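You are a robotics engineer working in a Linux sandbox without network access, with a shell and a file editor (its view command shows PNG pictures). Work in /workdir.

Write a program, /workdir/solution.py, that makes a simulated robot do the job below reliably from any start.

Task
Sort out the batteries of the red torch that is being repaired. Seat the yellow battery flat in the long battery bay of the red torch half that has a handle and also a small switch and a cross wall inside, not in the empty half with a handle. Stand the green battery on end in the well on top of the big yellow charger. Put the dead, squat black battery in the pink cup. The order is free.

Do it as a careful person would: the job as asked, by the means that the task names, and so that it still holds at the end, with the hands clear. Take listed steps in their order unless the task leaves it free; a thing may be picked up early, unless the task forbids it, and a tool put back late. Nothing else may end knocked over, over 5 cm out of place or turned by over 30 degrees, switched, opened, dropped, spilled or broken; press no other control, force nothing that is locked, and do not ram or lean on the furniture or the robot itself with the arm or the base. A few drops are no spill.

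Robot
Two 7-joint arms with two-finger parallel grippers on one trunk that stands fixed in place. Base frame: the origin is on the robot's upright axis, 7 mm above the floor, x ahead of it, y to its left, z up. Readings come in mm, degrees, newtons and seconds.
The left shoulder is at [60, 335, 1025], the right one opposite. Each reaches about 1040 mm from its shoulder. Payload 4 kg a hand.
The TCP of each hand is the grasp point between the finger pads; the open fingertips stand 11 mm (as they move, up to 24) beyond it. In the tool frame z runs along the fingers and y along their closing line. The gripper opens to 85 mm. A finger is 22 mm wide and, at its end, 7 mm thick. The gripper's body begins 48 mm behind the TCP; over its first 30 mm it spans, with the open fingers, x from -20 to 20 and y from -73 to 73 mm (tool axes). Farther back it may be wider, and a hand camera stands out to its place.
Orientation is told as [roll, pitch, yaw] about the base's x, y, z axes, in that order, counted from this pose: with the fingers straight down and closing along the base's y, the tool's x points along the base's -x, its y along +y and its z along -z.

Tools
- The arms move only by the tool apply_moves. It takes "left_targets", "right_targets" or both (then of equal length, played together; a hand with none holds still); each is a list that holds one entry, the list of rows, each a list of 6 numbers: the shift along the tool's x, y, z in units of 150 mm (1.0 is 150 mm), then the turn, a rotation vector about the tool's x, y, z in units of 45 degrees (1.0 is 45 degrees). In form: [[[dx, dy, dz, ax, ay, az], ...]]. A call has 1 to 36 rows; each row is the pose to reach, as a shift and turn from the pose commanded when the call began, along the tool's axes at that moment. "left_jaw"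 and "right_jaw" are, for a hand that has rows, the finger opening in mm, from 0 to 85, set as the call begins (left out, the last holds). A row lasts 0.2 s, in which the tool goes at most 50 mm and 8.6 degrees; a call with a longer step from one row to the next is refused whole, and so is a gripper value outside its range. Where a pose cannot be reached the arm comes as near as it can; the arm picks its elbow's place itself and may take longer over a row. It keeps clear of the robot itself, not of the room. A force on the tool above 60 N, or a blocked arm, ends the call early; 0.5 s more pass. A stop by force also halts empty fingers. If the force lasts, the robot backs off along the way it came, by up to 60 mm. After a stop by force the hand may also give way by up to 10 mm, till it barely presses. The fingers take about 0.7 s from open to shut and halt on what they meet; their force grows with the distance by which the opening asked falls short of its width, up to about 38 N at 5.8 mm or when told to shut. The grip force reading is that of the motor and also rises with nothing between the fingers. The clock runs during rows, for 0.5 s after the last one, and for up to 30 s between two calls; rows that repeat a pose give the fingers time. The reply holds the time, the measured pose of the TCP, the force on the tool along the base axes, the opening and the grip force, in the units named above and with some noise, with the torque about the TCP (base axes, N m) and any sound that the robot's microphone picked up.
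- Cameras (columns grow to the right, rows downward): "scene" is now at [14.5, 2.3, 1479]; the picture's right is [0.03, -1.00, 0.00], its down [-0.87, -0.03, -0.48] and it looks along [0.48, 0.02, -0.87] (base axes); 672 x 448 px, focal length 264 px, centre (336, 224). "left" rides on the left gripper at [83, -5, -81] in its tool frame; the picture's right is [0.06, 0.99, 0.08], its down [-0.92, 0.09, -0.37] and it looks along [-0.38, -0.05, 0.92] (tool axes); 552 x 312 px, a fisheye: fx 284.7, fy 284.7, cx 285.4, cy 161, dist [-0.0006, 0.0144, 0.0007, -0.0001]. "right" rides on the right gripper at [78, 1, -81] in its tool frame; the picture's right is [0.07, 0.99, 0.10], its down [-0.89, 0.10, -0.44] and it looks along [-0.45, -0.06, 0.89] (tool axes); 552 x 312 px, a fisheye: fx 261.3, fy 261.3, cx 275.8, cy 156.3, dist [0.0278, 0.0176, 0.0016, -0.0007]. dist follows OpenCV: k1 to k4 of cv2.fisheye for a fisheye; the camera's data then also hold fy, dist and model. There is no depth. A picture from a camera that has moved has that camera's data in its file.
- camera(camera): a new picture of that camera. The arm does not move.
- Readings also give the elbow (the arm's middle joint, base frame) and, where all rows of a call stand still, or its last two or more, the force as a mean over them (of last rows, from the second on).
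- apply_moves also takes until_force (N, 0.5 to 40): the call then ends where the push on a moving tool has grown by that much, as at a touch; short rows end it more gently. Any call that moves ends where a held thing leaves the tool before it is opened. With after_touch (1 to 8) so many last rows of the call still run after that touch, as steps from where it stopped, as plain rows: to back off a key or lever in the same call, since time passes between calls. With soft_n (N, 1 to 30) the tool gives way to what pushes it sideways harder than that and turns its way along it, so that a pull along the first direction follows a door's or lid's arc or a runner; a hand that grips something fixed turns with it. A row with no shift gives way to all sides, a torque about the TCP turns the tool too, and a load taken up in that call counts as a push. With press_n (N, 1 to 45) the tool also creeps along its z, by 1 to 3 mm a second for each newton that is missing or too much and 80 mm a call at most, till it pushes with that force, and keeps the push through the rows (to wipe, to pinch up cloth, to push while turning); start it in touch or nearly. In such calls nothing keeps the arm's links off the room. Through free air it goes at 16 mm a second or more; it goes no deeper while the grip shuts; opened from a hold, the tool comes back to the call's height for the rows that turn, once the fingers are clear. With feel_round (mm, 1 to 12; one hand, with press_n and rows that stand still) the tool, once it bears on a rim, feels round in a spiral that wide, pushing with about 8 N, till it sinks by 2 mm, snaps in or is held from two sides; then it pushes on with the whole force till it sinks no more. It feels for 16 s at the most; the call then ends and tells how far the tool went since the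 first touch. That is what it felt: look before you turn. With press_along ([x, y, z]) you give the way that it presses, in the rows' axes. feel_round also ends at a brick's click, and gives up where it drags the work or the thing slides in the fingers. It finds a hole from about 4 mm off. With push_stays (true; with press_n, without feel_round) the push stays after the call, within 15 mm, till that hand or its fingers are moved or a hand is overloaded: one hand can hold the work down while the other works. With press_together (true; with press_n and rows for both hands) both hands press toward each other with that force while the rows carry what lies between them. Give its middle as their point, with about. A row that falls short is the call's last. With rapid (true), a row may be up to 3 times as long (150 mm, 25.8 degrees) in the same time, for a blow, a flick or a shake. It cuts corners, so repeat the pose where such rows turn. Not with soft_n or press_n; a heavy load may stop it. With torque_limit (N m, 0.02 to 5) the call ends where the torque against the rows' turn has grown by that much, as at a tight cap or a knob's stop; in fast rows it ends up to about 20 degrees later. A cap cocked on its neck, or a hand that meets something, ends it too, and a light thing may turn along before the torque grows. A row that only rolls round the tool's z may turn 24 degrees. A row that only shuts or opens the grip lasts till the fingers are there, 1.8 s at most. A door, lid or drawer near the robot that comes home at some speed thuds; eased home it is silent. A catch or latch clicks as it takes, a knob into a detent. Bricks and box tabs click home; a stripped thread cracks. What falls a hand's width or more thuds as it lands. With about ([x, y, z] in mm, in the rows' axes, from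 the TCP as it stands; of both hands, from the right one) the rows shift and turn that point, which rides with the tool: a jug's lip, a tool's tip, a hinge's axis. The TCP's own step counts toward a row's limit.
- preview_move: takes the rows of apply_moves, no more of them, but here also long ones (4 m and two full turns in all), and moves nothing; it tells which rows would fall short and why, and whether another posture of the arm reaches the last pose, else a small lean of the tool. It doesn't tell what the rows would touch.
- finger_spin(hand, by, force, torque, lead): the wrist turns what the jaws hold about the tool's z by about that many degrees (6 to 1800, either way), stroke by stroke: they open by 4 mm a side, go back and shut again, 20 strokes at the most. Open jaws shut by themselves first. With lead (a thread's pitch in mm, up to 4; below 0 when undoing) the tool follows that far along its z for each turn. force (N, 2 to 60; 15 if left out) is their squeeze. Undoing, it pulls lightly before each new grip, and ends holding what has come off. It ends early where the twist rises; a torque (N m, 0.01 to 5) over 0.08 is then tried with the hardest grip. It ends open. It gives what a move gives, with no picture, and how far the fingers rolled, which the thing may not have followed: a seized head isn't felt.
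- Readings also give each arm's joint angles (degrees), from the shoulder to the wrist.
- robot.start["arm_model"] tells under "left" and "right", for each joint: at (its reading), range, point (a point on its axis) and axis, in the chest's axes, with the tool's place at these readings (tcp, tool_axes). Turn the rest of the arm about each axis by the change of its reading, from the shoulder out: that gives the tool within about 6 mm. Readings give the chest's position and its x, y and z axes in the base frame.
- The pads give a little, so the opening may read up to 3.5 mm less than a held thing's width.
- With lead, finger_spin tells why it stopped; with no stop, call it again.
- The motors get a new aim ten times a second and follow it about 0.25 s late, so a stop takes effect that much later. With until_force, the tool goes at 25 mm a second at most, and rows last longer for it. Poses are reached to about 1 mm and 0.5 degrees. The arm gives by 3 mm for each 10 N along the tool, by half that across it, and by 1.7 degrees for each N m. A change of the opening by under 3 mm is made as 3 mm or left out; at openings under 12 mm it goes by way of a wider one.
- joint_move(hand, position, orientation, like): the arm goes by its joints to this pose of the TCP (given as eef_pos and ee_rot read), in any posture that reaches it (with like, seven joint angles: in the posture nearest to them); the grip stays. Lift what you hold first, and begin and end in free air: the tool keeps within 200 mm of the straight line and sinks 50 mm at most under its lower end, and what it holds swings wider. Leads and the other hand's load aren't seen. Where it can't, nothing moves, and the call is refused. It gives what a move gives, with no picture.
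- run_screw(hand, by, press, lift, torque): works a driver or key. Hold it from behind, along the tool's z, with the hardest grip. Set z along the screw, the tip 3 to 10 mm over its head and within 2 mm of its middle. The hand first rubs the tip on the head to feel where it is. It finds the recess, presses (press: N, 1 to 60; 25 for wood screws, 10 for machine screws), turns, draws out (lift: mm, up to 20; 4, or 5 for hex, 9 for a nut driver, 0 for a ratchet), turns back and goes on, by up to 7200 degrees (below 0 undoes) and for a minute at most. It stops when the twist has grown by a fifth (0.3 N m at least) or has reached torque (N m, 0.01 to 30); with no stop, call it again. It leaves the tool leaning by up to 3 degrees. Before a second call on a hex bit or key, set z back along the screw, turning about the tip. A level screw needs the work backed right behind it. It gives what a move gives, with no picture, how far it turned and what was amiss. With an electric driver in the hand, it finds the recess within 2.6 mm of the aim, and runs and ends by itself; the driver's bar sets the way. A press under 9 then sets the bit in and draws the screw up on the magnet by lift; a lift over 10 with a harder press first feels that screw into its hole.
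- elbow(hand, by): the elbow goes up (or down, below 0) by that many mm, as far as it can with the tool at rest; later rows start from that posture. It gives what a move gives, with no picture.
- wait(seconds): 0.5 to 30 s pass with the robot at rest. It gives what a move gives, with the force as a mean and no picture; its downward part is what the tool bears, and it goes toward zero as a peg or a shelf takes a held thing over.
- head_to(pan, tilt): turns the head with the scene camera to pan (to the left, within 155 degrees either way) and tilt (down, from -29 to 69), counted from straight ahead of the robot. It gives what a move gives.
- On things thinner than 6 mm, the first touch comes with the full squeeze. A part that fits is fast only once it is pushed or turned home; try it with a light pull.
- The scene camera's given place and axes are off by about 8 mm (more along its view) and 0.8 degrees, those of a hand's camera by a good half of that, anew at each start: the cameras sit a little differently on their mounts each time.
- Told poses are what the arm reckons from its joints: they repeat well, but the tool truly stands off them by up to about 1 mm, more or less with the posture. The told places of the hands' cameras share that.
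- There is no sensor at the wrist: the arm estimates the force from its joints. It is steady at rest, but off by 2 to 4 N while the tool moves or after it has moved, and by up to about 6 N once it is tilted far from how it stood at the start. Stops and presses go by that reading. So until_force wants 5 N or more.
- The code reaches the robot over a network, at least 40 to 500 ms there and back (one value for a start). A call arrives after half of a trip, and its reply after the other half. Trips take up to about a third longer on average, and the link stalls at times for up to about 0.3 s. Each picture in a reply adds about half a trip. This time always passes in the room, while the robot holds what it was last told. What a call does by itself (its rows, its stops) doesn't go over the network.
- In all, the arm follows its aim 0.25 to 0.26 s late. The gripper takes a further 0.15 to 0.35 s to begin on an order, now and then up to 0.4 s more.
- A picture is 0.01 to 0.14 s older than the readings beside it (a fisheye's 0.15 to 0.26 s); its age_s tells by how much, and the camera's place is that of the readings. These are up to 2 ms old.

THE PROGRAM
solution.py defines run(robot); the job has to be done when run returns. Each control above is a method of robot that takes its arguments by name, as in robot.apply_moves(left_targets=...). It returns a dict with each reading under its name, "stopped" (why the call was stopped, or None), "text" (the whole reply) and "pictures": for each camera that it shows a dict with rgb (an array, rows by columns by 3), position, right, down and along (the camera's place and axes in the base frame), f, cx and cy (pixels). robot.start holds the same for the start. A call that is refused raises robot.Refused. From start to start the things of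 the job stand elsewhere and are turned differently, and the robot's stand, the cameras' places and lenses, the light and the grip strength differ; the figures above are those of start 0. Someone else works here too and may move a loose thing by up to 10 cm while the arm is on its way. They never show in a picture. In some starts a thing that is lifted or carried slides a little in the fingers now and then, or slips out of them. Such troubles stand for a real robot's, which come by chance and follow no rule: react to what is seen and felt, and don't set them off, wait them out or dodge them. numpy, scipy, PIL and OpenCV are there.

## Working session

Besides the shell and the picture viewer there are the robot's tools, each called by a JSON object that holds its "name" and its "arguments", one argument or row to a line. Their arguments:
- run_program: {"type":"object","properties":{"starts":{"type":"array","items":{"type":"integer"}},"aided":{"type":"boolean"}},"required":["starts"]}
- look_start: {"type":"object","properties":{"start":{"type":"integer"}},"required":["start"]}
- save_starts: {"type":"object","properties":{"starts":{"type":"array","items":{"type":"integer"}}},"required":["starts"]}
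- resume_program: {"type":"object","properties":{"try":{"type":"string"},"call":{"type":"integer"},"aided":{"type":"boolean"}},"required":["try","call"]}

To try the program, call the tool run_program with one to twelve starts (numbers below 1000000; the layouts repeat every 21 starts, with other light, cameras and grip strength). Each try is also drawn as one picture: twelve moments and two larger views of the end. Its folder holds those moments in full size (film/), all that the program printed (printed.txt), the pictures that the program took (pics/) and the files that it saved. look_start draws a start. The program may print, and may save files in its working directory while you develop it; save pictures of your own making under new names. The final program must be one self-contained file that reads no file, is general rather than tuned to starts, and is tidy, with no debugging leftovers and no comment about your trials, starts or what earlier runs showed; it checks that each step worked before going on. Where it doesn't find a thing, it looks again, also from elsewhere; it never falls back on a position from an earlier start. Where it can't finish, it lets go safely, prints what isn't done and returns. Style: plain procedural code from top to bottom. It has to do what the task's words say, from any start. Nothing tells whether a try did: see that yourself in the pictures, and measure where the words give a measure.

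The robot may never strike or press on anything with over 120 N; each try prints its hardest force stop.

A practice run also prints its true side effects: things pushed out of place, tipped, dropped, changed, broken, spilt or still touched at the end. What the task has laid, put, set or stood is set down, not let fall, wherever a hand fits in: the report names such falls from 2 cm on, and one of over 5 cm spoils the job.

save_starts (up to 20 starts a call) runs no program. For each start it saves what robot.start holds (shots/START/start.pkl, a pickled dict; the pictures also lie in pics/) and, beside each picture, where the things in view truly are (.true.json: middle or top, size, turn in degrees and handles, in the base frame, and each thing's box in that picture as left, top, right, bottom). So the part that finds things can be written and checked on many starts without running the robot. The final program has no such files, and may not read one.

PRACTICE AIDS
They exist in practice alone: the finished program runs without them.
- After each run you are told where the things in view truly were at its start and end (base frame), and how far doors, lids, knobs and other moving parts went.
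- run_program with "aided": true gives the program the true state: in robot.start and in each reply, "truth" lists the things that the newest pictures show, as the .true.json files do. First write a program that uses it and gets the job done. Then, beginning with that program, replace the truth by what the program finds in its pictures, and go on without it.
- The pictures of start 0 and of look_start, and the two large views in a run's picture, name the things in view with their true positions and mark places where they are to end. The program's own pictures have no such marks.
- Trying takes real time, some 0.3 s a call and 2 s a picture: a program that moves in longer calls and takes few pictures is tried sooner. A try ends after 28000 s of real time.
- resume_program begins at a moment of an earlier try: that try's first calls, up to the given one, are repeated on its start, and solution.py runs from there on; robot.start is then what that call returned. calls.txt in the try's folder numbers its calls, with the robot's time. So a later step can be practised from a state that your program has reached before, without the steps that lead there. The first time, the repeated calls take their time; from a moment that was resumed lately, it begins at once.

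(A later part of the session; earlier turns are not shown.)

View /workdir/runs/013_start3/film.png

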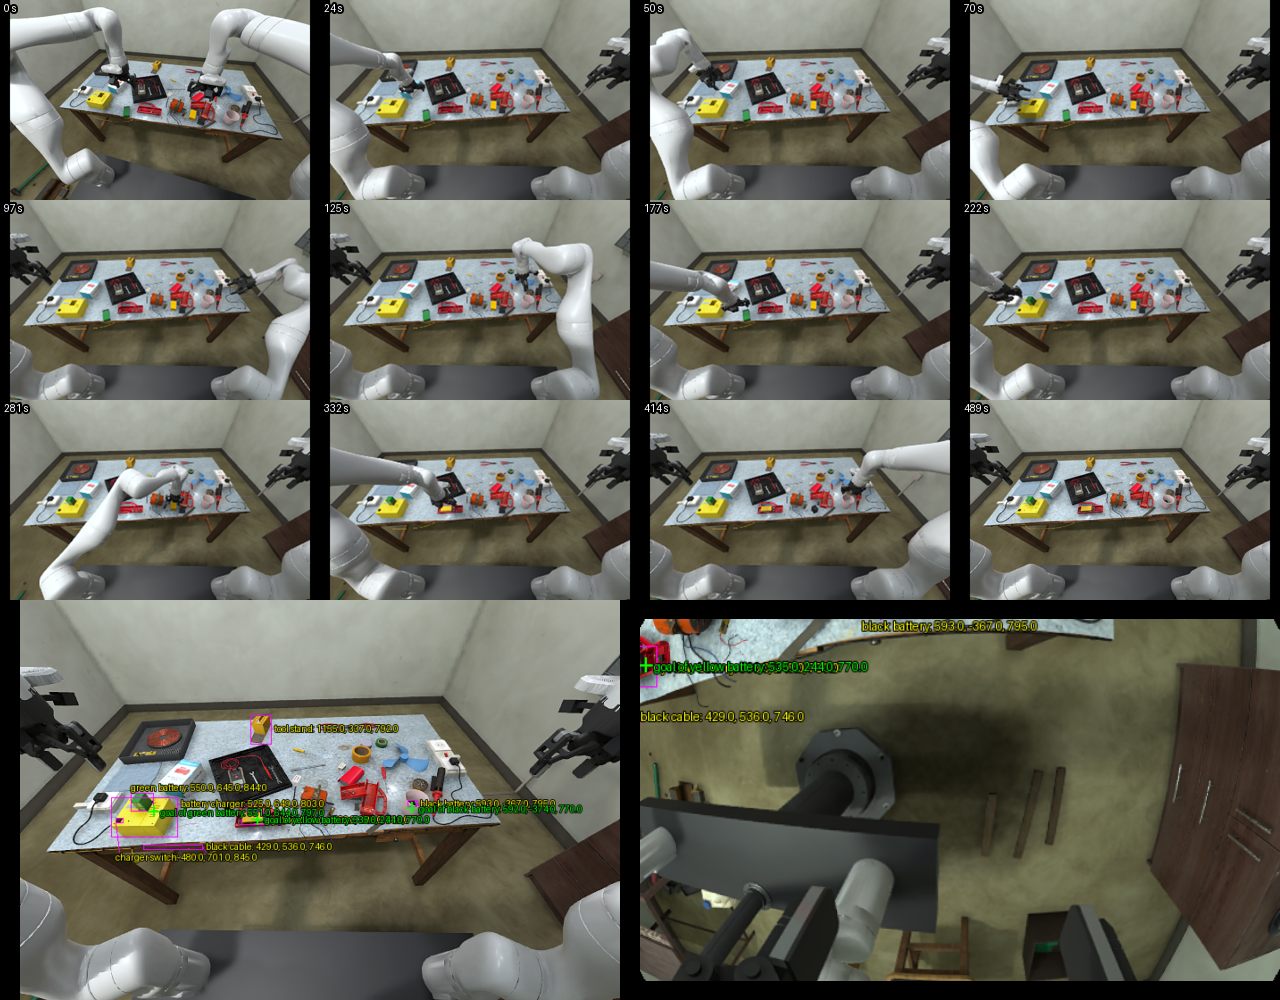

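```bash
cd /workdir && ls && wc -l src/*.py && cat src/a_vision.py
```

```text
V003.pkl
base0.py
base1.py
cal003.pkl
dev.py
ed.py
hm.py
lg.py
m2.py
mk.sh
mont.py
pics
pr.sh
runs
shots
solution.py
src
start0
t1.py
t2.py
t3.py
t4.py
t5.py
tab.py
v
vis0.py
  445 src/a_vision.py
  388 src/b_motion.py
  343 src/c_job.py
    5 src/x_cal.py
   12 src/x_jm.py
   90 src/z_debug.py
 1283 total
"""Sorts the torch batteries: green into the charger, black into the cup, yellow into the torch.

Lengths are in mm, angles in degrees, and poses are 4 x 4 matrices in the base frame.
"""
import itertools

import cv2
import numpy as np
from scipy.optimize import least_squares
from scipy.spatial.transform import Rotation

inv, norm = np.linalg.inv, np.linalg.norm


# ---------------------------------------------------------------- geometry

def shift(x=0.0, y=0.0, z=0.0):
    pose = np.eye(4)
    pose[:3, 3] = x, y, z
    return pose


def turn(axes, angles):
    pose = np.eye(4)
    pose[:3, :3] = Rotation.from_euler(axes, angles, degrees=True).as_matrix()
    return pose


def carry(pose, points):
    return np.asarray(points, float) @ pose[:3, :3].T + pose[:3, 3]


def wrap(angle):
    return (angle + 180) % 360 - 180


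def heading(vector):
    return np.degrees(np.arctan2(vector[1], vector[0]))


def rotvec(pose):
    return Rotation.from_matrix(pose[:3, :3]).as_rotvec(degrees=True)


def apart(a, b):
    """Distance and angle between two poses."""
    return norm(a[:3, 3] - b[:3, 3]), norm(rotvec(inv(a) @ b))


def corners(low, high):
    return np.array(list(itertools.product(*zip(low, high))), float)


# ---------------------------------------------------------------- shapes of the things
# An edge sample is a row: point, normal of its face, outward direction, and whether the
# colour changes there even when the edge is not part of the outline.

def line_edges(a, b, face, out, marked=False):
    a, b = np.array(a, float), np.array(b, float)
    length = norm(b - a)
    steps = np.linspace(2.5 / length, 1 - 2.5 / length, max(2, int(length / 3)))
    return [[*(a + s * (b - a)), *face, *out, marked] for s in steps]


def rim_edges(points, z, marked=False):
    """Edges along a level line that has the material on its left."""
    edges = []
        way = np.subtract(b, a) / norm(np.subtract(b, a))
        edges += line_edges([*a, z], [*b, z], [0, 0, 1], [way[1], -way[0], 0], marked)
    return edges


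def box_edges(low, high, capped=False):
    """Edges of a box; a capped one goes on in another colour beyond its +x face."""
    edges, bounds, unit = [], {-1: low, 1: high}, np.eye(3)
    for (i, j, k), s, t in itertools.product(itertools.permutations(range(3)), (-1, 1), (-1, 1)):
        if capped and (i, s) == (0, 1):
            continue
        base = unit[i] * bounds[s][i] + unit[j] * bounds[t][j]
        edges += line_edges(base + unit[k] * low[k], base + unit[k] * high[k],
                            s * unit[i], t * unit[j], capped and (j, t) == (0, 1))
    return edges


def circle(radius, z):
    angles = np.radians(np.arange(0, 360, 6))
    return np.column_stack([radius * np.cos(angles), radius * np.sin(angles), 0 * angles + z])


def prism(points, low, high):
    return np.array([[x, y, z] for x, y in points for z in (low, high)], float)


def battery_shape(colour, half, low, high, capped):
    """x runs toward the terminals, y along the width, z through the thickness.

    half is the half size overall; low and high bound the part that has the colour.
    """
    rests = [shift(z=half[2]), shift(z=half[0]) @ turn("y", -90), shift(z=half[1]) @ turn("x", 90)]
    return {"colour": colour, "half": np.array(half), "rests": rests if capped else rests[:2],
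            "solids": [corners(low, high)], "edges": np.array(box_edges(low, high, capped)),
            "bounds": (-np.array(half), np.array(half)), "level": 25, "span": half[0] + 10}


def torch_shape():
    """The origin lies under the middle of the bay; x runs toward the cross wall."""
    outer = [(75, 32.5), (52, 52), (34, 63.5), (18, 69), (-10, 71.5), (-42, 73.5), (-58, 69),
             (-68, 58), (-71, 44), (-69, 29)]
    inner = [(60, 29), (46, 43), (34, 53), (18, 58), (-10, 60), (-42, 61), (-52, 59),
             (-57, 53), (-58, 44), (-56, 29)]
    handle = [prism(outer[i:i + 2] + inner[i:i + 2], 20, 26) for i in range(len(outer) - 1)]
    shell = np.vstack([corners((-74, -28.5, 10), (101, 28.5, 26)), corners((-66, -18, 0), (101, 18, 0))])
    strut = prism([(24, 28), (29.5, 28), (34, 55), (29, 55)], 24, 26)
    edges = rim_edges([(110, 28.5), (76, 28.5)], 26) + rim_edges(outer, 26)
    edges += rim_edges([(-74, 28.5), (-74, -28.5), (76, -28.5)], 26)
    edges += rim_edges([(97, -28.5), (112, -28.5)], 26)
    edges += rim_edges([(29, 54), (24, 28.5), (-52, 28.5)], 26)
    edges += rim_edges([(54, 28.5), (29.5, 28.5), (33, 48)], 26)
    return {"colour": "red", "rests": [np.eye(4)], "solids": [shell, strut] + handle,
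            "edges": np.array(edges), "bounds": ((-74, -33, 0), (116, 74, 26)), "level": 22, "span": 120}


def charger_shape():
    """The origin lies under the middle of the well; x runs along the well's short side."""
    low, high = (-80, -90, 0), (70, 40, 75)
    well = [(-18, -25), (-18, 25), (18, 25), (18, -25), (-18, -25)]
    edges = [e for e in box_edges(low, high) if e[2] > 5] + rim_edges(well, 75, True)
    return {"colour": "yellow", "rests": [np.eye(4)], "solids": [corners(low, high)],
            "edges": np.array(edges), "bounds": (low, (70, 40, 84)), "level": 60, "span": 135}


def cup_shape():
    edges = [[*p, 0, 0, 1, p[0] / 45, p[1] / 45, -0.1, False] for p in circle(45, 90)]
    return {"colour": "pink", "rests": [np.eye(4)], "solids": [np.vstack([circle(45, 90), circle(35, 0)])],
            "edges": np.array(edges), "bounds": ((-45, -45, 0), (45, 45, 90)), "level": 60, "span": 65}


SHAPES = {
    "green battery": battery_shape("green", (47.5, 22, 15), (-47.5, -21.6, -14.3), (30.9, 21.6, 14.3), True),
    "yellow battery": battery_shape("yellow", (47.5, 22, 15), (-47.5, -21.6, -14.3), (30.9, 21.6, 14.3), True),
    "black battery": battery_shape("black", (23, 23.5, 17), (-22.7, -22.8, -15.7), (22.7, 22.8, 15.7), False),
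    "torch": torch_shape(), "charger": charger_shape(), "cup": cup_shape()}


def fingertip(opening):
    """How far the fingertips stand beyond the TCP at this opening."""
    return np.sqrt(57.5 ** 2 - (opening / 2 - 5.7) ** 2) - 33


# ---------------------------------------------------------------- pictures

def camera_frame(pic, fix=None):
    """Place and axes of the camera, with the error of its mounting taken out."""
    fix = pic["fix"] if fix is None else fix
    axes = np.column_stack([pic["right"], pic["down"], pic["along"]])
    return pic["position"] + axes @ fix[:3], axes @ cv2.Rodrigues(np.radians(fix[3:]))[0]


def lens(pic, angle):
    return np.polyval([*pic["dist"][::-1], 1], angle ** 2)


def project(pic, points):
    place, axes = camera_frame(pic)
    seen = (np.asarray(points, float) - place) @ axes
    if "dist" in pic:
        off = np.hypot(seen[..., 0], seen[..., 1]) + 1e-9
        angle = np.minimum(np.arctan2(off, seen[..., 2]), 1.6)
        factor = angle * lens(pic, angle) / off
    else:
        factor = 1 / np.maximum(seen[..., 2], 1)
    focal = pic["f"], pic.get("fy", pic["f"])
    return seen[..., :2] * factor[..., None] * focal + (pic["cx"] - 0.5, pic["cy"] - 0.5)


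def resample(image, pixels, outside=0.0):
    pixels = pixels.astype(np.float32)
    return cv2.remap(image, pixels[..., 0], pixels[..., 1], cv2.INTER_LINEAR, borderValue=outside)


def plan_grid(centre, z, reach, cell):
    """A level square of points; columns run along x and rows along y."""
    steps = np.arange(-int(reach / cell), int(reach / cell) + 1) * cell
    x, y = np.meshgrid(centre[0] + steps, centre[1] + steps)
    return np.stack([x, y, np.full(x.shape, z)], -1)


def onto_level(place, ways, z):
    return place + ways * ((z - place[2]) / np.minimum(ways[..., 2], -1e-3))[..., None]


def paint(image, pixels, value):
    hull = cv2.convexHull(np.round(np.clip(pixels, -4000, 4000) * 16).astype(np.int32))
    cv2.fillConvexPoly(image, hull, value, shift=4)


def ramp(value, zero, one):
    return np.clip((value - zero) / (one - zero), 0, 1)


def develop(raw, fix):
    """A picture that is white-balanced on the bench, with a mask of where its view is open."""
    rgb = np.asarray(raw["rgb"], np.float32)
    soft = cv2.GaussianBlur(rgb, (0, 0), 2)[::3, ::3].reshape(-1, 3) + 1
    pale = soft[soft.min(1) >= np.percentile(soft.min(1), 85)]
    white = np.median(pale / pale.mean(1, keepdims=True), 0) * np.median(pale.mean(1))
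    return dict(raw, fix=fix, position=np.array(raw["position"], float), rgb=(rgb / white).astype(np.float32),
                open=np.ones(rgb.shape[:2], np.float32))


def hide_fingers(pic, tool, opening):
    tip, pad = fingertip(opening), opening / 2
    parts = [((-13, pad - 1.5, tip - 40), (13, pad + 10, tip + 2)),
             ((-20, pad - 3, -45), (20, pad + 36, tip - 37)),
             ((-20, pad + 10, -70), (20, 76, -35))]
    for side, (low, high) in itertools.product((-1, 1), parts):
        paint(pic["open"], project(pic, carry(tool, corners(low, high) * (1, side, 1))), 0)


def likeness(pic, colour):
    """For each pixel, from 0 to 1, how much it has this colour."""
    if colour not in pic:
        rgb = cv2.GaussianBlur(pic["rgb"], (0, 0), 1.0 if colour in ("pink", "bench") else 0.5)
        hue, sat, value = cv2.split(cv2.cvtColor(rgb, cv2.COLOR_RGB2HSV))
        if colour == "yellow":
            like = ramp(abs(wrap(hue - 53)), 22, 15) * ramp(sat, 0.3, 0.5) * ramp(sat * value, 0.17, 0.3)
        elif colour == "green":
            like = ramp(abs(wrap(hue - 138)), 48, 35) * ramp(sat, 0.14, 0.28) * ramp(sat * value, 0.03, 0.07)
        elif colour == "red":
            like = ramp(abs(wrap(hue + 4)), 28, 19) * ramp(sat, 0.28, 0.48) * ramp(sat * value, 0.1, 0.2)
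        elif colour == "pink":
            like = (ramp(abs(wrap(hue + 5)), 45, 30) * ramp(sat, 0.05, 0.1) * ramp(sat, 0.5, 0.38)
                    * ramp(value, 0.1, 0.25))
        elif colour == "black":
            like = ramp(value, 0.55, 0.38) * ramp(sat * value, 0.1, 0.05)
        else:
            like = ramp(sat, 0.3, 0.2) * ramp(value, 0.35, 0.5)
        pic[colour] = like.astype(np.float32)
    return pic[colour]


def mean_at(pics, image_of, points):
    """Mean of a quantity over points of the room, as far as the pictures show them."""
    total, count = 0.0, 0.0
    for pic in pics:
        pixels = project(pic, points)[None]
        shown = resample(pic["open"], pixels)
        total += (resample(image_of(pic), pixels) * shown).sum()
        count += shown.sum()
    return total / count if count > 0.2 * len(points) else np.nan


def colour_at(pics, colour, points):
    return mean_at(pics, lambda pic: likeness(pic, colour), points)


def brightness_at(pics, points):
    return mean_at(pics, lambda pic: pic["rgb"].max(2), points)


def patch(pose, low, high):
    return carry(pose, list(itertools.product(*[np.unique(np.linspace(a, b, 7)) for a, b in zip(low, high)])))


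# ---------------------------------------------------------------- camera calibration

def bench_texture(pic, grid, blur):
    pixels = project(pic, grid)
    grey = resample(pic["rgb"].mean(2), pixels)
    bare = resample(likeness(pic, "bench") * pic["open"], pixels) > 0.4
    return cv2.GaussianBlur(grey, (0, 0), blur) - cv2.GaussianBlur(grey, (0, 0), 4), bare.astype(np.uint8)


def bench_matches(a, b, z, search):
    """Rays, in each camera's axes, to speckles of the bench that both pictures show."""
    frames = camera_frame(a), camera_frame(b)
    grid = plan_grid(np.mean([onto_level(p, axes[:, 2], z) for p, axes in frames], 0), z, 280, 1.2)
    (first, bare_a), (second, bare_b) = bench_texture(a, grid, 0.8), bench_texture(b, grid, 0.8)
    bare = cv2.erode(bare_a & bare_b, np.ones((25, 25), np.uint8))
    size, far, pairs = 11, 11 + search, []
    for r, c in itertools.product(range(far, len(grid) - far, 11), repeat=2):
        if not bare[r, c]:
            continue
        score = cv2.matchTemplate(second[r - far:r + far + 1, c - far:c + far + 1],
                                  first[r - size:r + size + 1, c - size:c + size + 1], cv2.TM_CCOEFF_NORMED)
        _, best, _, (x, y) = cv2.minMaxLoc(score)
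        if best > 0.6 and min(x, y) > 0 and max(x, y) < 2 * search:
            dx, dy = peak_offset(*score[y, x - 1:x + 2]), peak_offset(*score[y - 1:y + 2, x])
            pairs.append([grid[r, c], grid[r, c] + 1.2 * np.array([x + dx - search, y + dy - search, 0])])
    pairs = np.reshape(pairs, (-1, 2, 3))
    return [(pairs[:, i] - place) @ axes for i, (place, axes) in enumerate(frames)]


def peak_offset(before, peak, after):
    return np.clip(0.5 * (before - after) / np.minimum(before + after - 2 * peak, -1e-9), -1, 1)


def rough_bench_height(pairs):
    """The level at which pairs of pictures, taken side by side, agree best."""
    def agreement(z):
        total = 0.0
        for a, b in pairs:
            place, axes = camera_frame(a)
            grid = plan_grid(onto_level(place, axes[:, 2], z), z, 200, 2.5)
            (first, bare_a), (second, bare_b) = bench_texture(a, grid, 0.8), bench_texture(b, grid, 0.8)
            bare = cv2.erode(bare_a & bare_b, np.ones((9, 9), np.uint8)) > 0
            total += np.sum(np.sign(first[bare] * second[bare])) / (bare.sum() + 1000)
        return total
    return max(np.arange(690.0, 831.0, 4.0), key=agreement)


def solve_mounts(views, z):
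    """Sets each hand camera's mounting error so that its views of the bench agree.

    Returns the height of the bench and the least number of good matches of a camera.
    """
    fixes = [pics[0]["fix"] for pics in views]
    for search in (20, 6, 3):
        matches = [(k, a, b, *bench_matches(a, b, z, search))
                   for k, pics in enumerate(views) for a, b in itertools.combinations(pics, 2)]

        def gaps(x):
            found = []
            for k, a, b, rays_a, rays_b in matches:
                (pa, axes_a), (pb, axes_b) = (camera_frame(pic, x[6 * k:6 * k + 6]) for pic in (a, b))
                found.append(onto_level(pa, rays_a @ axes_a.T, x[-1]) - onto_level(pb, rays_b @ axes_b.T, x[-1]))
            return np.vstack(found)[:, :2]

        spread = np.tile([10, 10, 10, 1, 1, 1], len(views))
        x = least_squares(lambda x: np.r_[gaps(x).ravel(), x[:-1] / spread], np.r_[np.ravel(fixes), z],
                          loss="soft_l1" if search > 10 else "cauchy", f_scale=0.6, max_nfev=60).x
        for k, fix in enumerate(fixes):
            fix[:] = x[6 * k:6 * k + 6]
        z = x[-1]
    owner = np.concatenate([np.full(len(m[3]), m[0]) for m in matches])
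    return z, np.bincount(owner[norm(gaps(x), axis=1) < 1], minlength=len(views)).min()


# ---------------------------------------------------------------- finding things in pictures

def outline_matches(pic, name, bench, centre, reach, count=4):
    """Resting poses near the centre at which the thing's outline covers its colour, best first."""
    shape = SHAPES[name]
    z, cell = bench + shape["level"], 3.0 if shape["span"] > 100 else 2.0
    size, slack = int(1.25 * shape["span"] / cell) + 12, int(0.45 * shape["span"] / cell)
    border = size + slack
    grid = plan_grid(centre, z, reach + border * cell, cell)
    pixels = project(pic, grid)
    shown = resample(pic["open"], pixels)
    plan = resample(likeness(pic, shape["colour"]), pixels) * shown + 0.3 * (1 - shown)
    width = min(0.4 * shape["span"], 25 if name == "torch" else 60) / cell
    blobs = cv2.GaussianBlur(plan, (0, 0), width) - cv2.GaussianBlur(plan, (0, 0), 1.8 * width)
    blobs = blobs[border:-border, border:-border].copy()
    place, middle = camera_frame(pic)[0], shape["solids"][0].mean(0)
    found = []
    for _ in range(count):
        _, strength, _, (c, r) = cv2.minMaxLoc(blobs)
        if strength < 0.05:
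            break
        cv2.circle(blobs, (c, r), int(1.6 * slack), 0, -1)
        seed, window = grid[r + border, c + border], plan[r:r + 2 * border + 1, c:c + 2 * border + 1]
        for rest in shape["rests"]:
            tried = []
            for yaw in range(0, {"cup": 1, "torch": 360}.get(name, 180), 6):
                pose = turn("z", yaw) @ rest
                pose = shift(*(seed - carry(pose, middle))[:2], bench) @ pose
                inside = np.zeros((4 * size + 2, 4 * size + 2), np.float32)
                for solid in shape["solids"]:
                    flat = onto_level(place, carry(pose, solid) - place, z) - seed
                    paint(inside, 2 * (flat[:, :2] / cell + size) + 0.5, 1)
                inside = cv2.resize(inside, None, fx=0.5, fy=0.5, interpolation=cv2.INTER_AREA) ** 2
                around = cv2.dilate(inside, np.ones((3, 3), np.uint8), iterations=4) - inside
                score = cv2.matchTemplate(window, inside / inside.sum() - around / around.sum(), cv2.TM_CCORR)
                _, best, _, (x, y) = cv2.minMaxLoc(score)
                tried.append((best, shift((x - slack) * cell, (y - slack) * cell) @ pose))
            found.append(max(tried, key=lambda entry: entry[0]))
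    return sorted(found, key=lambda entry: -entry[0])


def edge_points(pic, name, pose, scale, search, above):
    """Looks across each visible edge of the thing for the place where its colour ends."""
    shape = SHAPES[name]
    edges = shape["edges"]
    points, face, out = carry(pose, edges[:, :3] * scale), edges[:, 3:6] @ pose[:3, :3].T, edges[:, 6:9] @ pose[:3, :3].T
    view = camera_frame(pic)[0] - points
    view /= norm(view, axis=1, keepdims=True)
    pixels = project(pic, points)
    keep = ((view * face).sum(1) > 0.25) & (((view * out).sum(1) < 0.01) | (edges[:, 9] > 0)) & (points[:, 2] > above)
    keep &= resample(cv2.erode(pic["open"], np.ones((5, 5), np.uint8), borderValue=0), pixels[None])[0] > 0.99
    if not keep.any():
        return np.zeros((0, 3)), np.zeros((0, 2)), np.zeros((0, 2)), np.zeros(0, bool)
    points, face, out, pixels = points[keep], face[keep], out[keep], pixels[keep]
    along = project(pic, points + np.cross(face, out)) - pixels
    along /= norm(along, axis=1, keepdims=True)
    across = along[:, ::-1] * (1, -1)
    across *= np.sign((across * (project(pic, points + out) - pixels)).sum(1))[:, None]
    steps = np.arange(-search - 3, search + 3.1, 0.5)
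    lines = [pixels[:, None] + steps[:, None] * across[:, None] + side * along[:, None] for side in (-1, 0, 1)]
    rgb = np.mean([resample(pic["rgb"], line) for line in lines], 0)
    like = np.mean([resample(likeness(pic, shape["colour"]), line) for line in lines], 0)
    tone = like * rgb.max(2) if name == "charger" else like
    change = norm(rgb[:, 7:-3] + rgb[:, 6:-4] - rgb[:, 4:-6] - rgb[:, 3:-7], axis=2) / 2
    merit = np.sqrt(change) * like[:, :-10] * (0.15 + np.clip(tone[:, :-10] - tone[:, 10:], -0.15, 1))
    merit = merit[:, 1:-1] * ((change[:, 1:-1] >= change[:, :-2]) & (change[:, 1:-1] > change[:, 2:]))
    rows, best = np.arange(len(pixels)), merit.argmax(1)
    offset = steps[best + 6] + 0.5 * peak_offset(*(change[rows, best + k] for k in range(3)))
    return edges[keep, :3], pixels + offset[:, None] * across, across, merit[rows, best] > 0.05


def fit_edges(pics, name, start, freedom, axes=np.eye(3), scale=1.0, search=8, above=-np.inf):
    """Moves a pose till the thing's edges lie on those in the pictures.

    freedom tells how far it may shift along and turn about the axes, and grow in percent.
    Returns the pose, the scale and, for each visible edge, whether it was found in place.
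    """
    freedom = np.maximum(freedom, 1e-4)

    def varied(x):
        pose = shift(*(axes @ x[:3])) @ start
        pose[:3, :3] = cv2.Rodrigues(np.radians(axes @ x[3:6]))[0] @ start[:3, :3]
        return pose, scale * (1 + x[6] / 100)

    def misses(x, looks):
        pose, size = varied(x)
        return np.concatenate([((project(pic, carry(pose, points * size)) - pixels) * across).sum(1)
                               for pic, (points, pixels, across, _) in zip(pics, looks)])

    x = np.zeros(7)
    for reach in (search, max(4, search // 2), 3, 2):
        looks = [edge_points(pic, name, *varied(x), reach, above) for pic in pics]
        good = np.concatenate([look[3] for look in looks])
        if good.sum() < 8:
            return start, scale, np.zeros(len(good), bool)
        for tolerance in np.geomspace(reach / 2, max(0.5, reach / 6), 4):
            miss = misses(x, looks)
            slope = np.column_stack([(misses(x + 0.01 * unit, looks) - miss) / 0.01 for unit in np.eye(7)])
            weighted = slope.T * (good / (1 + (miss / tolerance) ** 2) ** 2)
            x -= np.linalg.solve(weighted @ slope + np.diag(freedom ** -2.0), weighted @ miss + x / freedom ** 2)
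    return *varied(x), good & (abs(misses(x, looks)) < 1.2)


def share_of(hits):
    """The share of edges that were found; too few edges count as a poor fit."""
    return hits.sum() / max(len(hits), 25)
```

```bash
cd /workdir && cat src/b_motion.py
```

```text
# ---------------------------------------------------------------- moving the arms

HANDS = ("left", "right")
SHOULDERS = {"left": np.array([60.0, 335.0, 1025.0]), "right": np.array([60.0, -335.0, 1025.0])}
SIDES = {"left": 1, "right": -1}
UPPER_ARM, FOREARM, HAND_LENGTH = 421, 314, 310
UPRIGHT = turn("x", 180)  # fingers down, camera toward +x
TRAVEL_HEIGHT = 135  # over the bench; the tallest things on it are lower


def tool_pose(job, hand):
    reply = job["reply"]
    return shift(*reply[hand + "_eef_pos"]) @ turn("xyz", reply[hand + "_ee_rot"]) @ turn("y", 180)


def opening_of(job, hand):
    return job["reply"][hand + "_grip_width"]


def hand_points(opening):
    """Points on the outside of fingers, linkage, body, camera and wrist, in the tool frame."""
    tip, pad = fingertip(opening), opening / 2
    rings = [(11, pad + 7, tip), (11, pad + 14, tip - 18), (14, pad + 22, tip - 36), (18, pad + 32, tip - 52),
             (20, 72, -80), (37, 37, -110), (45, 35, -150), (45, 35, -210), (48, 48, -310)]
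    points = [(i * x, j * y, z) for x, y, z in rings for i in (-1, 1) for j in (-1, 1)]
    return np.array(points + [(x, y, z) for x, z in ((-52, -85), (93, -84), (100, -107)) for y in (-16, 16)])


def moving_points(job, hand):
    """The hand's points together with those of the battery in it."""
    points = hand_points(opening_of(job, hand))
    if hand in job["held"]:
        name, hold = job["held"][hand]
        points = np.vstack([points, carry(hold, corners(*SHAPES[name]["bounds"]))])
    return points


def pose_at(hand, joints):
    """The tool pose at these joint angles."""
    j = np.multiply(joints, [-SIDES[hand], 1, SIDES[hand], 1, SIDES[hand], 1, SIDES[hand]])
    elbow = shift(*SHOULDERS[hand]) @ turn("ZYZ", j[:3]) @ shift(z=UPPER_ARM) @ turn("y", j[3])
    return elbow @ shift(z=FOREARM) @ turn("ZYZ", j[4:] + (0, 0, 180)) @ shift(z=HAND_LENGTH)


def joints_for(hand, pose, twist):
    """Joint angles with the elbow up and the upper arm so far twisted that reach the pose, or point toward it."""
    side = SIDES[hand]
    wrist = pose[:3, 3] - HAND_LENGTH * pose[:3, 2] - SHOULDERS[hand]
    bend = np.arccos(np.clip((wrist @ wrist - UPPER_ARM ** 2 - FOREARM ** 2) / (2 * UPPER_ARM * FOREARM), -1, 1))
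    ahead, aside = FOREARM * np.sin(bend) * np.array([np.cos(np.radians(twist)), side * np.sin(np.radians(twist))])
    out = np.sqrt(max(0, wrist[:2] @ wrist[:2] - aside ** 2))
    yaw = heading(wrist) - heading((out, aside))
    lean = heading((wrist[2], out)) - heading((UPPER_ARM + FOREARM * np.cos(bend), ahead))
    axes = (turn("ZYZ", [yaw, lean, side * twist]) @ turn("y", np.degrees(bend))).T @ pose
    return np.array([-side * yaw, lean, twist, np.degrees(bend), side * heading(axes[:, 2]),
                     heading((axes[2, 2], norm(axes[:2, 2]))), -side * heading(axes[2])])


def strain(hand, tool, rise):
    """A cost for coming down this far to a tool pose near the limits of the arm, and the best twist for it."""
    options = []
    for twist in (0, 20, -20, 40, -40):
        low, high = joints_for(hand, tool, twist), joints_for(hand, shift(z=rise) @ tool, twist)
        cost = (twist / 35) ** 2 + max(0, abs(high - low).max() / 30 - 1) ** 2
        for _, _, _, bend, first, middle, last in (abs(low), abs(high)):
            beyond = ((50 - bend) / 15, (bend - 125) / 8, (middle - 95) / 10, (30 - middle) / 10,
                      (first - 110) / 25, (last - 130) / 25)
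            cost += sum(max(0, b) ** 2 for b in beyond) / 2 + last / 400
            if not 16 < bend < 141 or middle > 114 or max(first, last) > 170:
                cost = np.inf
        options.append((cost, twist))
        if cost < 0.5:
            break
    return min(options, key=lambda option: option[0])


def between(a, b, shares):
    """Poses on the straight way from a to b."""
    swing = np.radians(rotvec(inv(a) @ b))
    poses = [shift(*(s * (b - a)[:3, 3])) @ a for s in shares]
    for pose, s in zip(poses, shares):
        pose[:3, :3] = a[:3, :3] @ cv2.Rodrigues(s * swing)[0]
    return poses


def note_arrival(job, hand, goal):
    """Keeps track of the pose that the hand is told to hold. True if it came to the goal."""
    reached = tool_pose(job, hand)
    distance, angle = apart(goal, reached)
    arrived = not job["reply"]["stopped"] and distance < 8 and angle < 3
    job["aim"][hand] = between(goal, reached, [0.4 if distance < 1.5 else 0.8])[0] if arrived else reached
    return arrived


def follow(job, hand, poses, **options):
    steps = [inv(job["aim"][hand]) @ pose for pose in poses]
    options[hand + "_targets"] = [[np.r_[step[:3, 3] / 150, rotvec(step) / 45].tolist() for step in steps]]
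    job["reply"] = job["robot"].apply_moves(**options)
    return note_arrival(job, hand, poses[-1])


def go(job, hand, goal, step=30):
    """A straight move that starts and stops gently."""
    distance, angle = apart(job["aim"][hand], goal)
    s = np.linspace(0, 1, min(35, int(1.5 * max(distance / step, angle / 8)) + 2))[1:]
    return follow(job, hand, between(job["aim"][hand], goal, s * s * (3 - 2 * s)) + [goal])


def lower(job, hand, goal, force):
    """Goes slowly to the goal. False if the hand or its load meets something on the way."""
    distance, angle = apart(job["aim"][hand], goal)
    shares = np.linspace(0, 1, min(37, int(max(distance / 3, angle / 1.5)) + 2))[1:]
    return follow(job, hand, between(job["aim"][hand], goal, shares), until_force=force)


def set_jaw(job, hand, opening):
    return follow(job, hand, [job["aim"][hand]] * 5, **{hand + "_jaw": float(opening)})


def raised(pose, points, z):
    """The pose, lifted till none of the points that ride on it is under z."""
    return shift(z=max(0, z - carry(pose, points)[:, 2].min())) @ pose


def waypoints(hand, start, end, points, z, depth=3):
    """Joint angles to pass on the way, so that the tool keeps near the straight line and above z."""
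    mean = (start + end) / 2
    halfway = pose_at(hand, mean)
    middle = halfway.copy()
    middle[:, 3] = (pose_at(hand, start) + pose_at(hand, end))[:, 3] / 2
    if depth == 0 or (apart(halfway, middle)[0] < 50 and carry(halfway, points)[:, 2].min() > z - 10):
        return []
    joints = mean + wrap(joints_for(hand, raised(middle, points, z), mean[2]) - mean)
    joints[3:] = np.clip(joints[3:], (15, -170, 5, -170), (140, 170, 114, 170))
    return (waypoints(hand, start, joints, points, z, depth - 1) + [joints]
            + waypoints(hand, joints, end, points, z, depth - 1))


def joints_of(job, hand):
    return np.array(job["reply"][hand + "_joint angles"])


def swing(job, hand, goal, joints):
    """Goes to the goal in this posture; if the robot refuses that, by straight moves along the same way."""
    angles = Rotation.from_matrix((goal @ turn("y", 180))[:3, :3]).as_euler("xyz", degrees=True)
    try:
        job["reply"] = job["robot"].joint_move(hand=hand, position=goal[:3, 3].tolist(), orientation=angles.tolist(),
                                               like=joints.tolist())
    except job["robot"].Refused:
        start = joints_of(job, hand)
        stops = np.linspace(start, joints, int(abs(joints - start).max() / 40) + 2)[1:-1]
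        return all(go(job, hand, stop) for stop in [pose_at(hand, stop) for stop in stops] + [goal])
    return note_arrival(job, hand, goal)


def cross(job, hand, goal, height):
    """Rises, swings over to the goal with hand and load this high above the bench, and sinks."""
    points, z = moving_points(job, hand), job["bench"] + height
    first, last = raised(job["aim"][hand], points, z), raised(goal, points, z)
    if first[2, 3] > job["aim"][hand][2, 3] + 3 and not go(job, hand, first) and job["reply"]["stopped"]:
        return False
    rise = last[2, 3] - goal[2, 3]
    end = joints_for(hand, last, strain(hand, goal, rise)[1])
    for joints in waypoints(hand, joints_of(job, hand), end, points, z):
        if not swing(job, hand, pose_at(hand, joints), joints) and job["reply"]["stopped"]:
            return False
    return swing(job, hand, last, end) and (rise < 1 or go(job, hand, goal))


def park(job, hand):
    """Takes a hand up and aside, out of the view of the head camera."""
    cross(job, hand, shift(380, 500 * SIDES[hand], 1190) @ UPRIGHT, TRAVEL_HEIGHT)
    job["at work"].discard(hand)


def travel(job, hand, goal, height=TRAVEL_HEIGHT, jaw=None):
    """Moves a hand across the bench, after taking the other one out of its way."""
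    for other in job["at work"] - {hand}:
        park(job, other)
    job["at work"].add(hand)
    arrived = cross(job, hand, goal, height)
    if arrived and jaw is not None and abs(jaw - opening_of(job, hand)) > 3:
        set_jaw(job, hand, jaw)
    return arrived


# ---------------------------------------------------------------- looking round

def take_picture(job, camera):
    job["reply"] = job["robot"].wait(seconds=0.7)
    pic = develop(job["robot"].camera(camera=camera)["pictures"][camera], job["fix"][camera])
    if camera in HANDS:
        hide_fingers(pic, tool_pose(job, camera), opening_of(job, camera))
    return pic


def hide_load(job, hand, pic):
    if hand in job["held"]:
        name, hold = job["held"][hand]
        half = SHAPES[name]["half"] + 2.5
        paint(pic["open"], project(pic, patch(tool_pose(job, hand) @ hold, -half, half)), 0)


def view_pose(hand, spot, height, aside=0.0, yaw=0.0, tilt=-19.0):
    """A tool pose from which the hand's camera, this high over the spot, has the spot in view."""
    facing = shift(*spot) @ turn("z", heading(spot - SHOULDERS[hand]) + yaw)
    camera = facing @ shift(height * np.tan(np.radians(tilt + 19)), aside, height)
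    return camera @ turn("y", tilt) @ UPRIGHT @ shift(-80, 0, 81)


def view_spot(job, hand, spot, height):
    """Two pictures from above, from the left and the right of a spot; wider apart to see past a load."""
    spot = np.array([spot[0], spot[1], job["bench"]])
    aside, height = (130, height + 70) if hand in job["held"] else (45, height)
    pics = []
    for side in (1, -1):
        travel(job, hand, view_pose(hand, spot, height, side * aside), jaw=None if hand in job["held"] else 85)
        pics.append(take_picture(job, hand))
        hide_load(job, hand, pics[-1])
    return pics


def view_scene(job, pan=0.0):
    for hand in sorted(job["at work"] - set(job["held"])):
        park(job, hand)
    job["reply"] = job["robot"].head_to(pan=pan, tilt=50.0)
    return take_picture(job, "scene")


def find_bench(job):
    """Finds the bench in the head camera's picture, as a grid of points and the bare ones among them."""
    grid = plan_grid((700, 0), job["bench"], 1200, 8)
    bare = (resample(likeness(job["scene"], "bench"), project(job["scene"], grid)) > 0.5).astype(np.uint8)
    labels = cv2.connectedComponents(cv2.morphologyEx(bare, cv2.MORPH_OPEN, np.ones((3, 3), np.uint8)))[1]
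    votes = np.bincount(labels[(abs(grid[..., 0] - 700) < 150) & (abs(grid[..., 1]) < 500)], minlength=2)
    bare = np.isin(labels, 1 + np.flatnonzero(votes[1:] >= 0.1 * votes[1:].max()))
    job["outline"] = cv2.convexHull(grid[bare][:, :2].astype(np.float32))
    return grid, bare


def calibrate(job):
    """Views a bare part of the bench from all sides with each hand, to learn its height and the cameras' mounts."""
    sides = [(-50, 0, -19), (50, 0, -19), (0, 85, -48), (0, 85, -19), (0, 70, 8),
             (0, -70, 8), (0, -85, -19), (0, -85, -48)]
    grid, bare = find_bench(job)
    bareness = cv2.GaussianBlur(cv2.erode(bare.astype(np.float32), np.ones((3, 3))), (0, 0), 10)
    views = [[], []]
    for _ in range(2):
        for hand, pics in zip(HANDS, views):
            ahead, aside = np.moveaxis(grid - SHOULDERS[hand], 2, 0)[:2]
            handy = (abs(np.hypot(ahead, aside) - 590) < 50) & (abs(aside) < 250)
            spot = grid[handy][bareness[handy].argmax()]
            bareness[norm(grid - spot, axis=2) < 100] = 0
            for side in sides:
                travel(job, hand, view_pose(hand, spot, 270, *side), TRAVEL_HEIGHT + 15)
                pics.append(take_picture(job, hand))
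        job["bench"], matches = solve_mounts(views, rough_bench_height([pics[:2] for pics in views]))
        if matches > 150:
            return views[0] + views[1]
    return None


def map_clutter(job, pics):
    """Finds, over each spot of the bench, the level above which the room was seen to be free."""
    grid, bare = find_bench(job)
    inside = np.zeros(bare.shape, np.uint8)
    paint(inside, np.argwhere(bare)[:, ::-1], 1)
    inside = cv2.erode(inside, np.ones((5, 5), np.uint8))
    clear = [cv2.erode(likeness(pic, "bench") * pic["open"], np.ones((2, 2), np.uint8)) for pic in pics]
    heights = np.zeros(bare.shape, np.float32)
    for level in range(10, 120, 10):
        free = sum(resample(image, project(pic, grid + (0, 0, level))) for pic, image in zip(pics, clear))
        heights[(free < 1.2) & (inside > 0) & (heights == level - 10)] = level
    job["heights"], job["heights origin"] = heights, grid[0, 0, :2]


def on_bench(job, point):
    """How far a point lies inside the bench's outline."""
    return cv2.pointPolygonTest(job["outline"], (float(point[0]), float(point[1])), True)


def crowding(job, points, but):
    """A cost for points that reach into known things, or into room that was not seen to be free."""
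    heights = resample(job["heights"], ((points[:, :2] - job["heights origin"]) / 8)[None])[0]
    cost = np.clip(heights + job["bench"] - points[:, 2], 0, 40).sum() / 40
    cost += 5 * np.clip(job["bench"] + 3 - points[:, 2], 0, 10).sum()
    for name, thing in job["things"].items():
        if name != but:
            low, high = SHAPES[name]["bounds"]
            local = carry(thing["inverse"], points)
            cost += np.clip(np.minimum(local - low, high - local).min(1) + 3, 0, 10).sum()
    return cost


def face_right_way(pics, name, pose):
    """Of the poses that give the same outline, the one that puts cap, terminals or well where they are seen."""
    if name == "charger":
        options = [pose @ shift(-5, -25) @ turn("z", yaw) @ shift(5, 25) for yaw in (0, 180)]
        merits = [-brightness_at(pics, patch(p, (-14, -21, 75), (14, 21, 75))) for p in options]
    elif name == "black battery" and abs(pose[2, 2]) > 0.7:
        options = [pose @ turn("z", yaw) for yaw in (0, 90, 180, 270)]
        merits = [colour_at(pics, "red", patch(p, (12, 12, 17), (17, 18, 17))) for p in options]
    elif name in ("green battery", "yellow battery") and abs(pose[2, 0]) < 0.7:
        axis = "z" if abs(pose[2, 2]) > abs(pose[2, 1]) else "y"
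        options = [pose, pose @ shift(-16.6) @ turn(axis, 180)]
        caps = [patch(p, (34, -15, -12), (41, 15, 12)) for p in options]
        caps = [cap[cap[:, 2] >= np.percentile(cap[:, 2], 85) - 0.01] for cap in caps]
        merits = [colour_at(pics, "black", cap) - brightness_at(pics, cap) for cap in caps]
    else:
        return pose
    return options[np.argmax(np.nan_to_num(merits, nan=-0.5))]


def is_right_thing(pics, name, pose):
    """Tells the torch half with the switch from the empty one."""
    return name != "torch" or colour_at(pics, "red", patch(pose, (82, -9, 20), (90, -1, 20))) < 0.5


def recognise(job, pics, name, spot, guess=None):
    """The best fit of the thing near a spot: how good it is, its pose and its scale."""
    levels = [job["bench"]]
    if "battery" in name and "charger" in job["things"]:
        if norm(job["things"]["charger"]["pose"][:2, 3] - spot[:2]) < 130:
            levels.append(job["bench"] + 75)
    starts = [match for pic in pics for level in levels for match in outline_matches(pic, name, level, spot, 130, 3)]
    starts = sorted(starts, key=lambda entry: -entry[0])
    starts = [entry for entry in starts if entry[0] > 0.35 and on_bench(job, entry[1][:, 3]) > -15][:6]
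    if guess is not None:
        starts.append((0.6, guess))
    best = 0.0, None, 1.0
    for cover, start in starts:
        pose, _, _ = fit_edges(pics, name, start, [10, 10, 0, 0, 0, 10, 0])
        pose = face_right_way(pics, name, pose)
        pose, scale, hits = fit_edges(pics, name, pose, [5, 5, 0, 0, 0, 5, 1.5], search=4)
        share = share_of(hits)
        if share < 0.75 and "battery" in name and cover > 0.5:
            leaning, _, hits = fit_edges(pics, name, pose, [10, 10, 20, 25, 25, 10, 0], search=12)
            lowest = carry(leaning, SHAPES[name]["solids"][0])[:, 2].min()
            if share_of(hits) - 0.15 > share and lowest > job["bench"] - 4:
                pose, scale, share = face_right_way(pics, name, leaning), 1.0, share_of(hits) - 0.15
        merit = 0.7 * share + 0.3 * cover - 4 * max(0, abs(scale - 1) - 0.04)
        if merit > best[0] and is_right_thing(pics, name, pose):
            best = merit, pose, scale
    return best


def remember(job, name, pose, scale):
    job["things"][name] = {"pose": pose, "inverse": inv(pose), "scale": scale}


def spots_to_search(job, name):
    """Where the thing was last, then where the head camera sees its like, then the bench bit by bit."""
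    if name in job["things"]:
        yield job["things"].pop(name)["pose"][:3, 3]
    for pan in (None, 0.0, 25.0, -25.0):
        scene = job["scene"] if pan is None else view_scene(job, pan)
        matches = outline_matches(scene, name, job["bench"], (600, 0), 850, 40 if name == "black battery" else 6)
        spots = [pose[:3, 3] for cover, pose in matches if cover > 0.35 and on_bench(job, pose[:, 3]) > -15
                 and min(norm(pose[:3, 3] - shoulder) for shoulder in SHOULDERS.values()) < 950]
        yield from spots[:1 if pan is None else 6]
    for x, y in itertools.product((580, 760), range(-700, 701, 200)):
        yield np.array([x, y, job["bench"]])


def locate(job, name):
    """Finds a thing and measures its pose from close by. False if it is nowhere to be seen."""
    guess = job["things"].get(name, {}).get("pose")
    height = 310 if name in ("charger", "cup") else 265
    searched = []
    for spot in spots_to_search(job, name):
        if any(norm(spot[:2] - old[:2]) < 50 for old in searched):
            continue
        for _ in range(2):
            searched.append(spot)
            hand = next(iter(job["held"]), "left" if spot[1] > 0 else "right")
            pics = view_spot(job, hand, spot, height)
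            merit, pose, scale = recognise(job, pics, name, spot, guess)
            off = np.inf if pose is None else norm(pose[:2, 3] - spot[:2])
            if merit > 0.6 and off < 70:
                remember(job, name, pose, scale)
                job["views"][name] = pics
                return True
            if merit < 0.3:
                break
            spot = pose[:3, 3]
    return False
```

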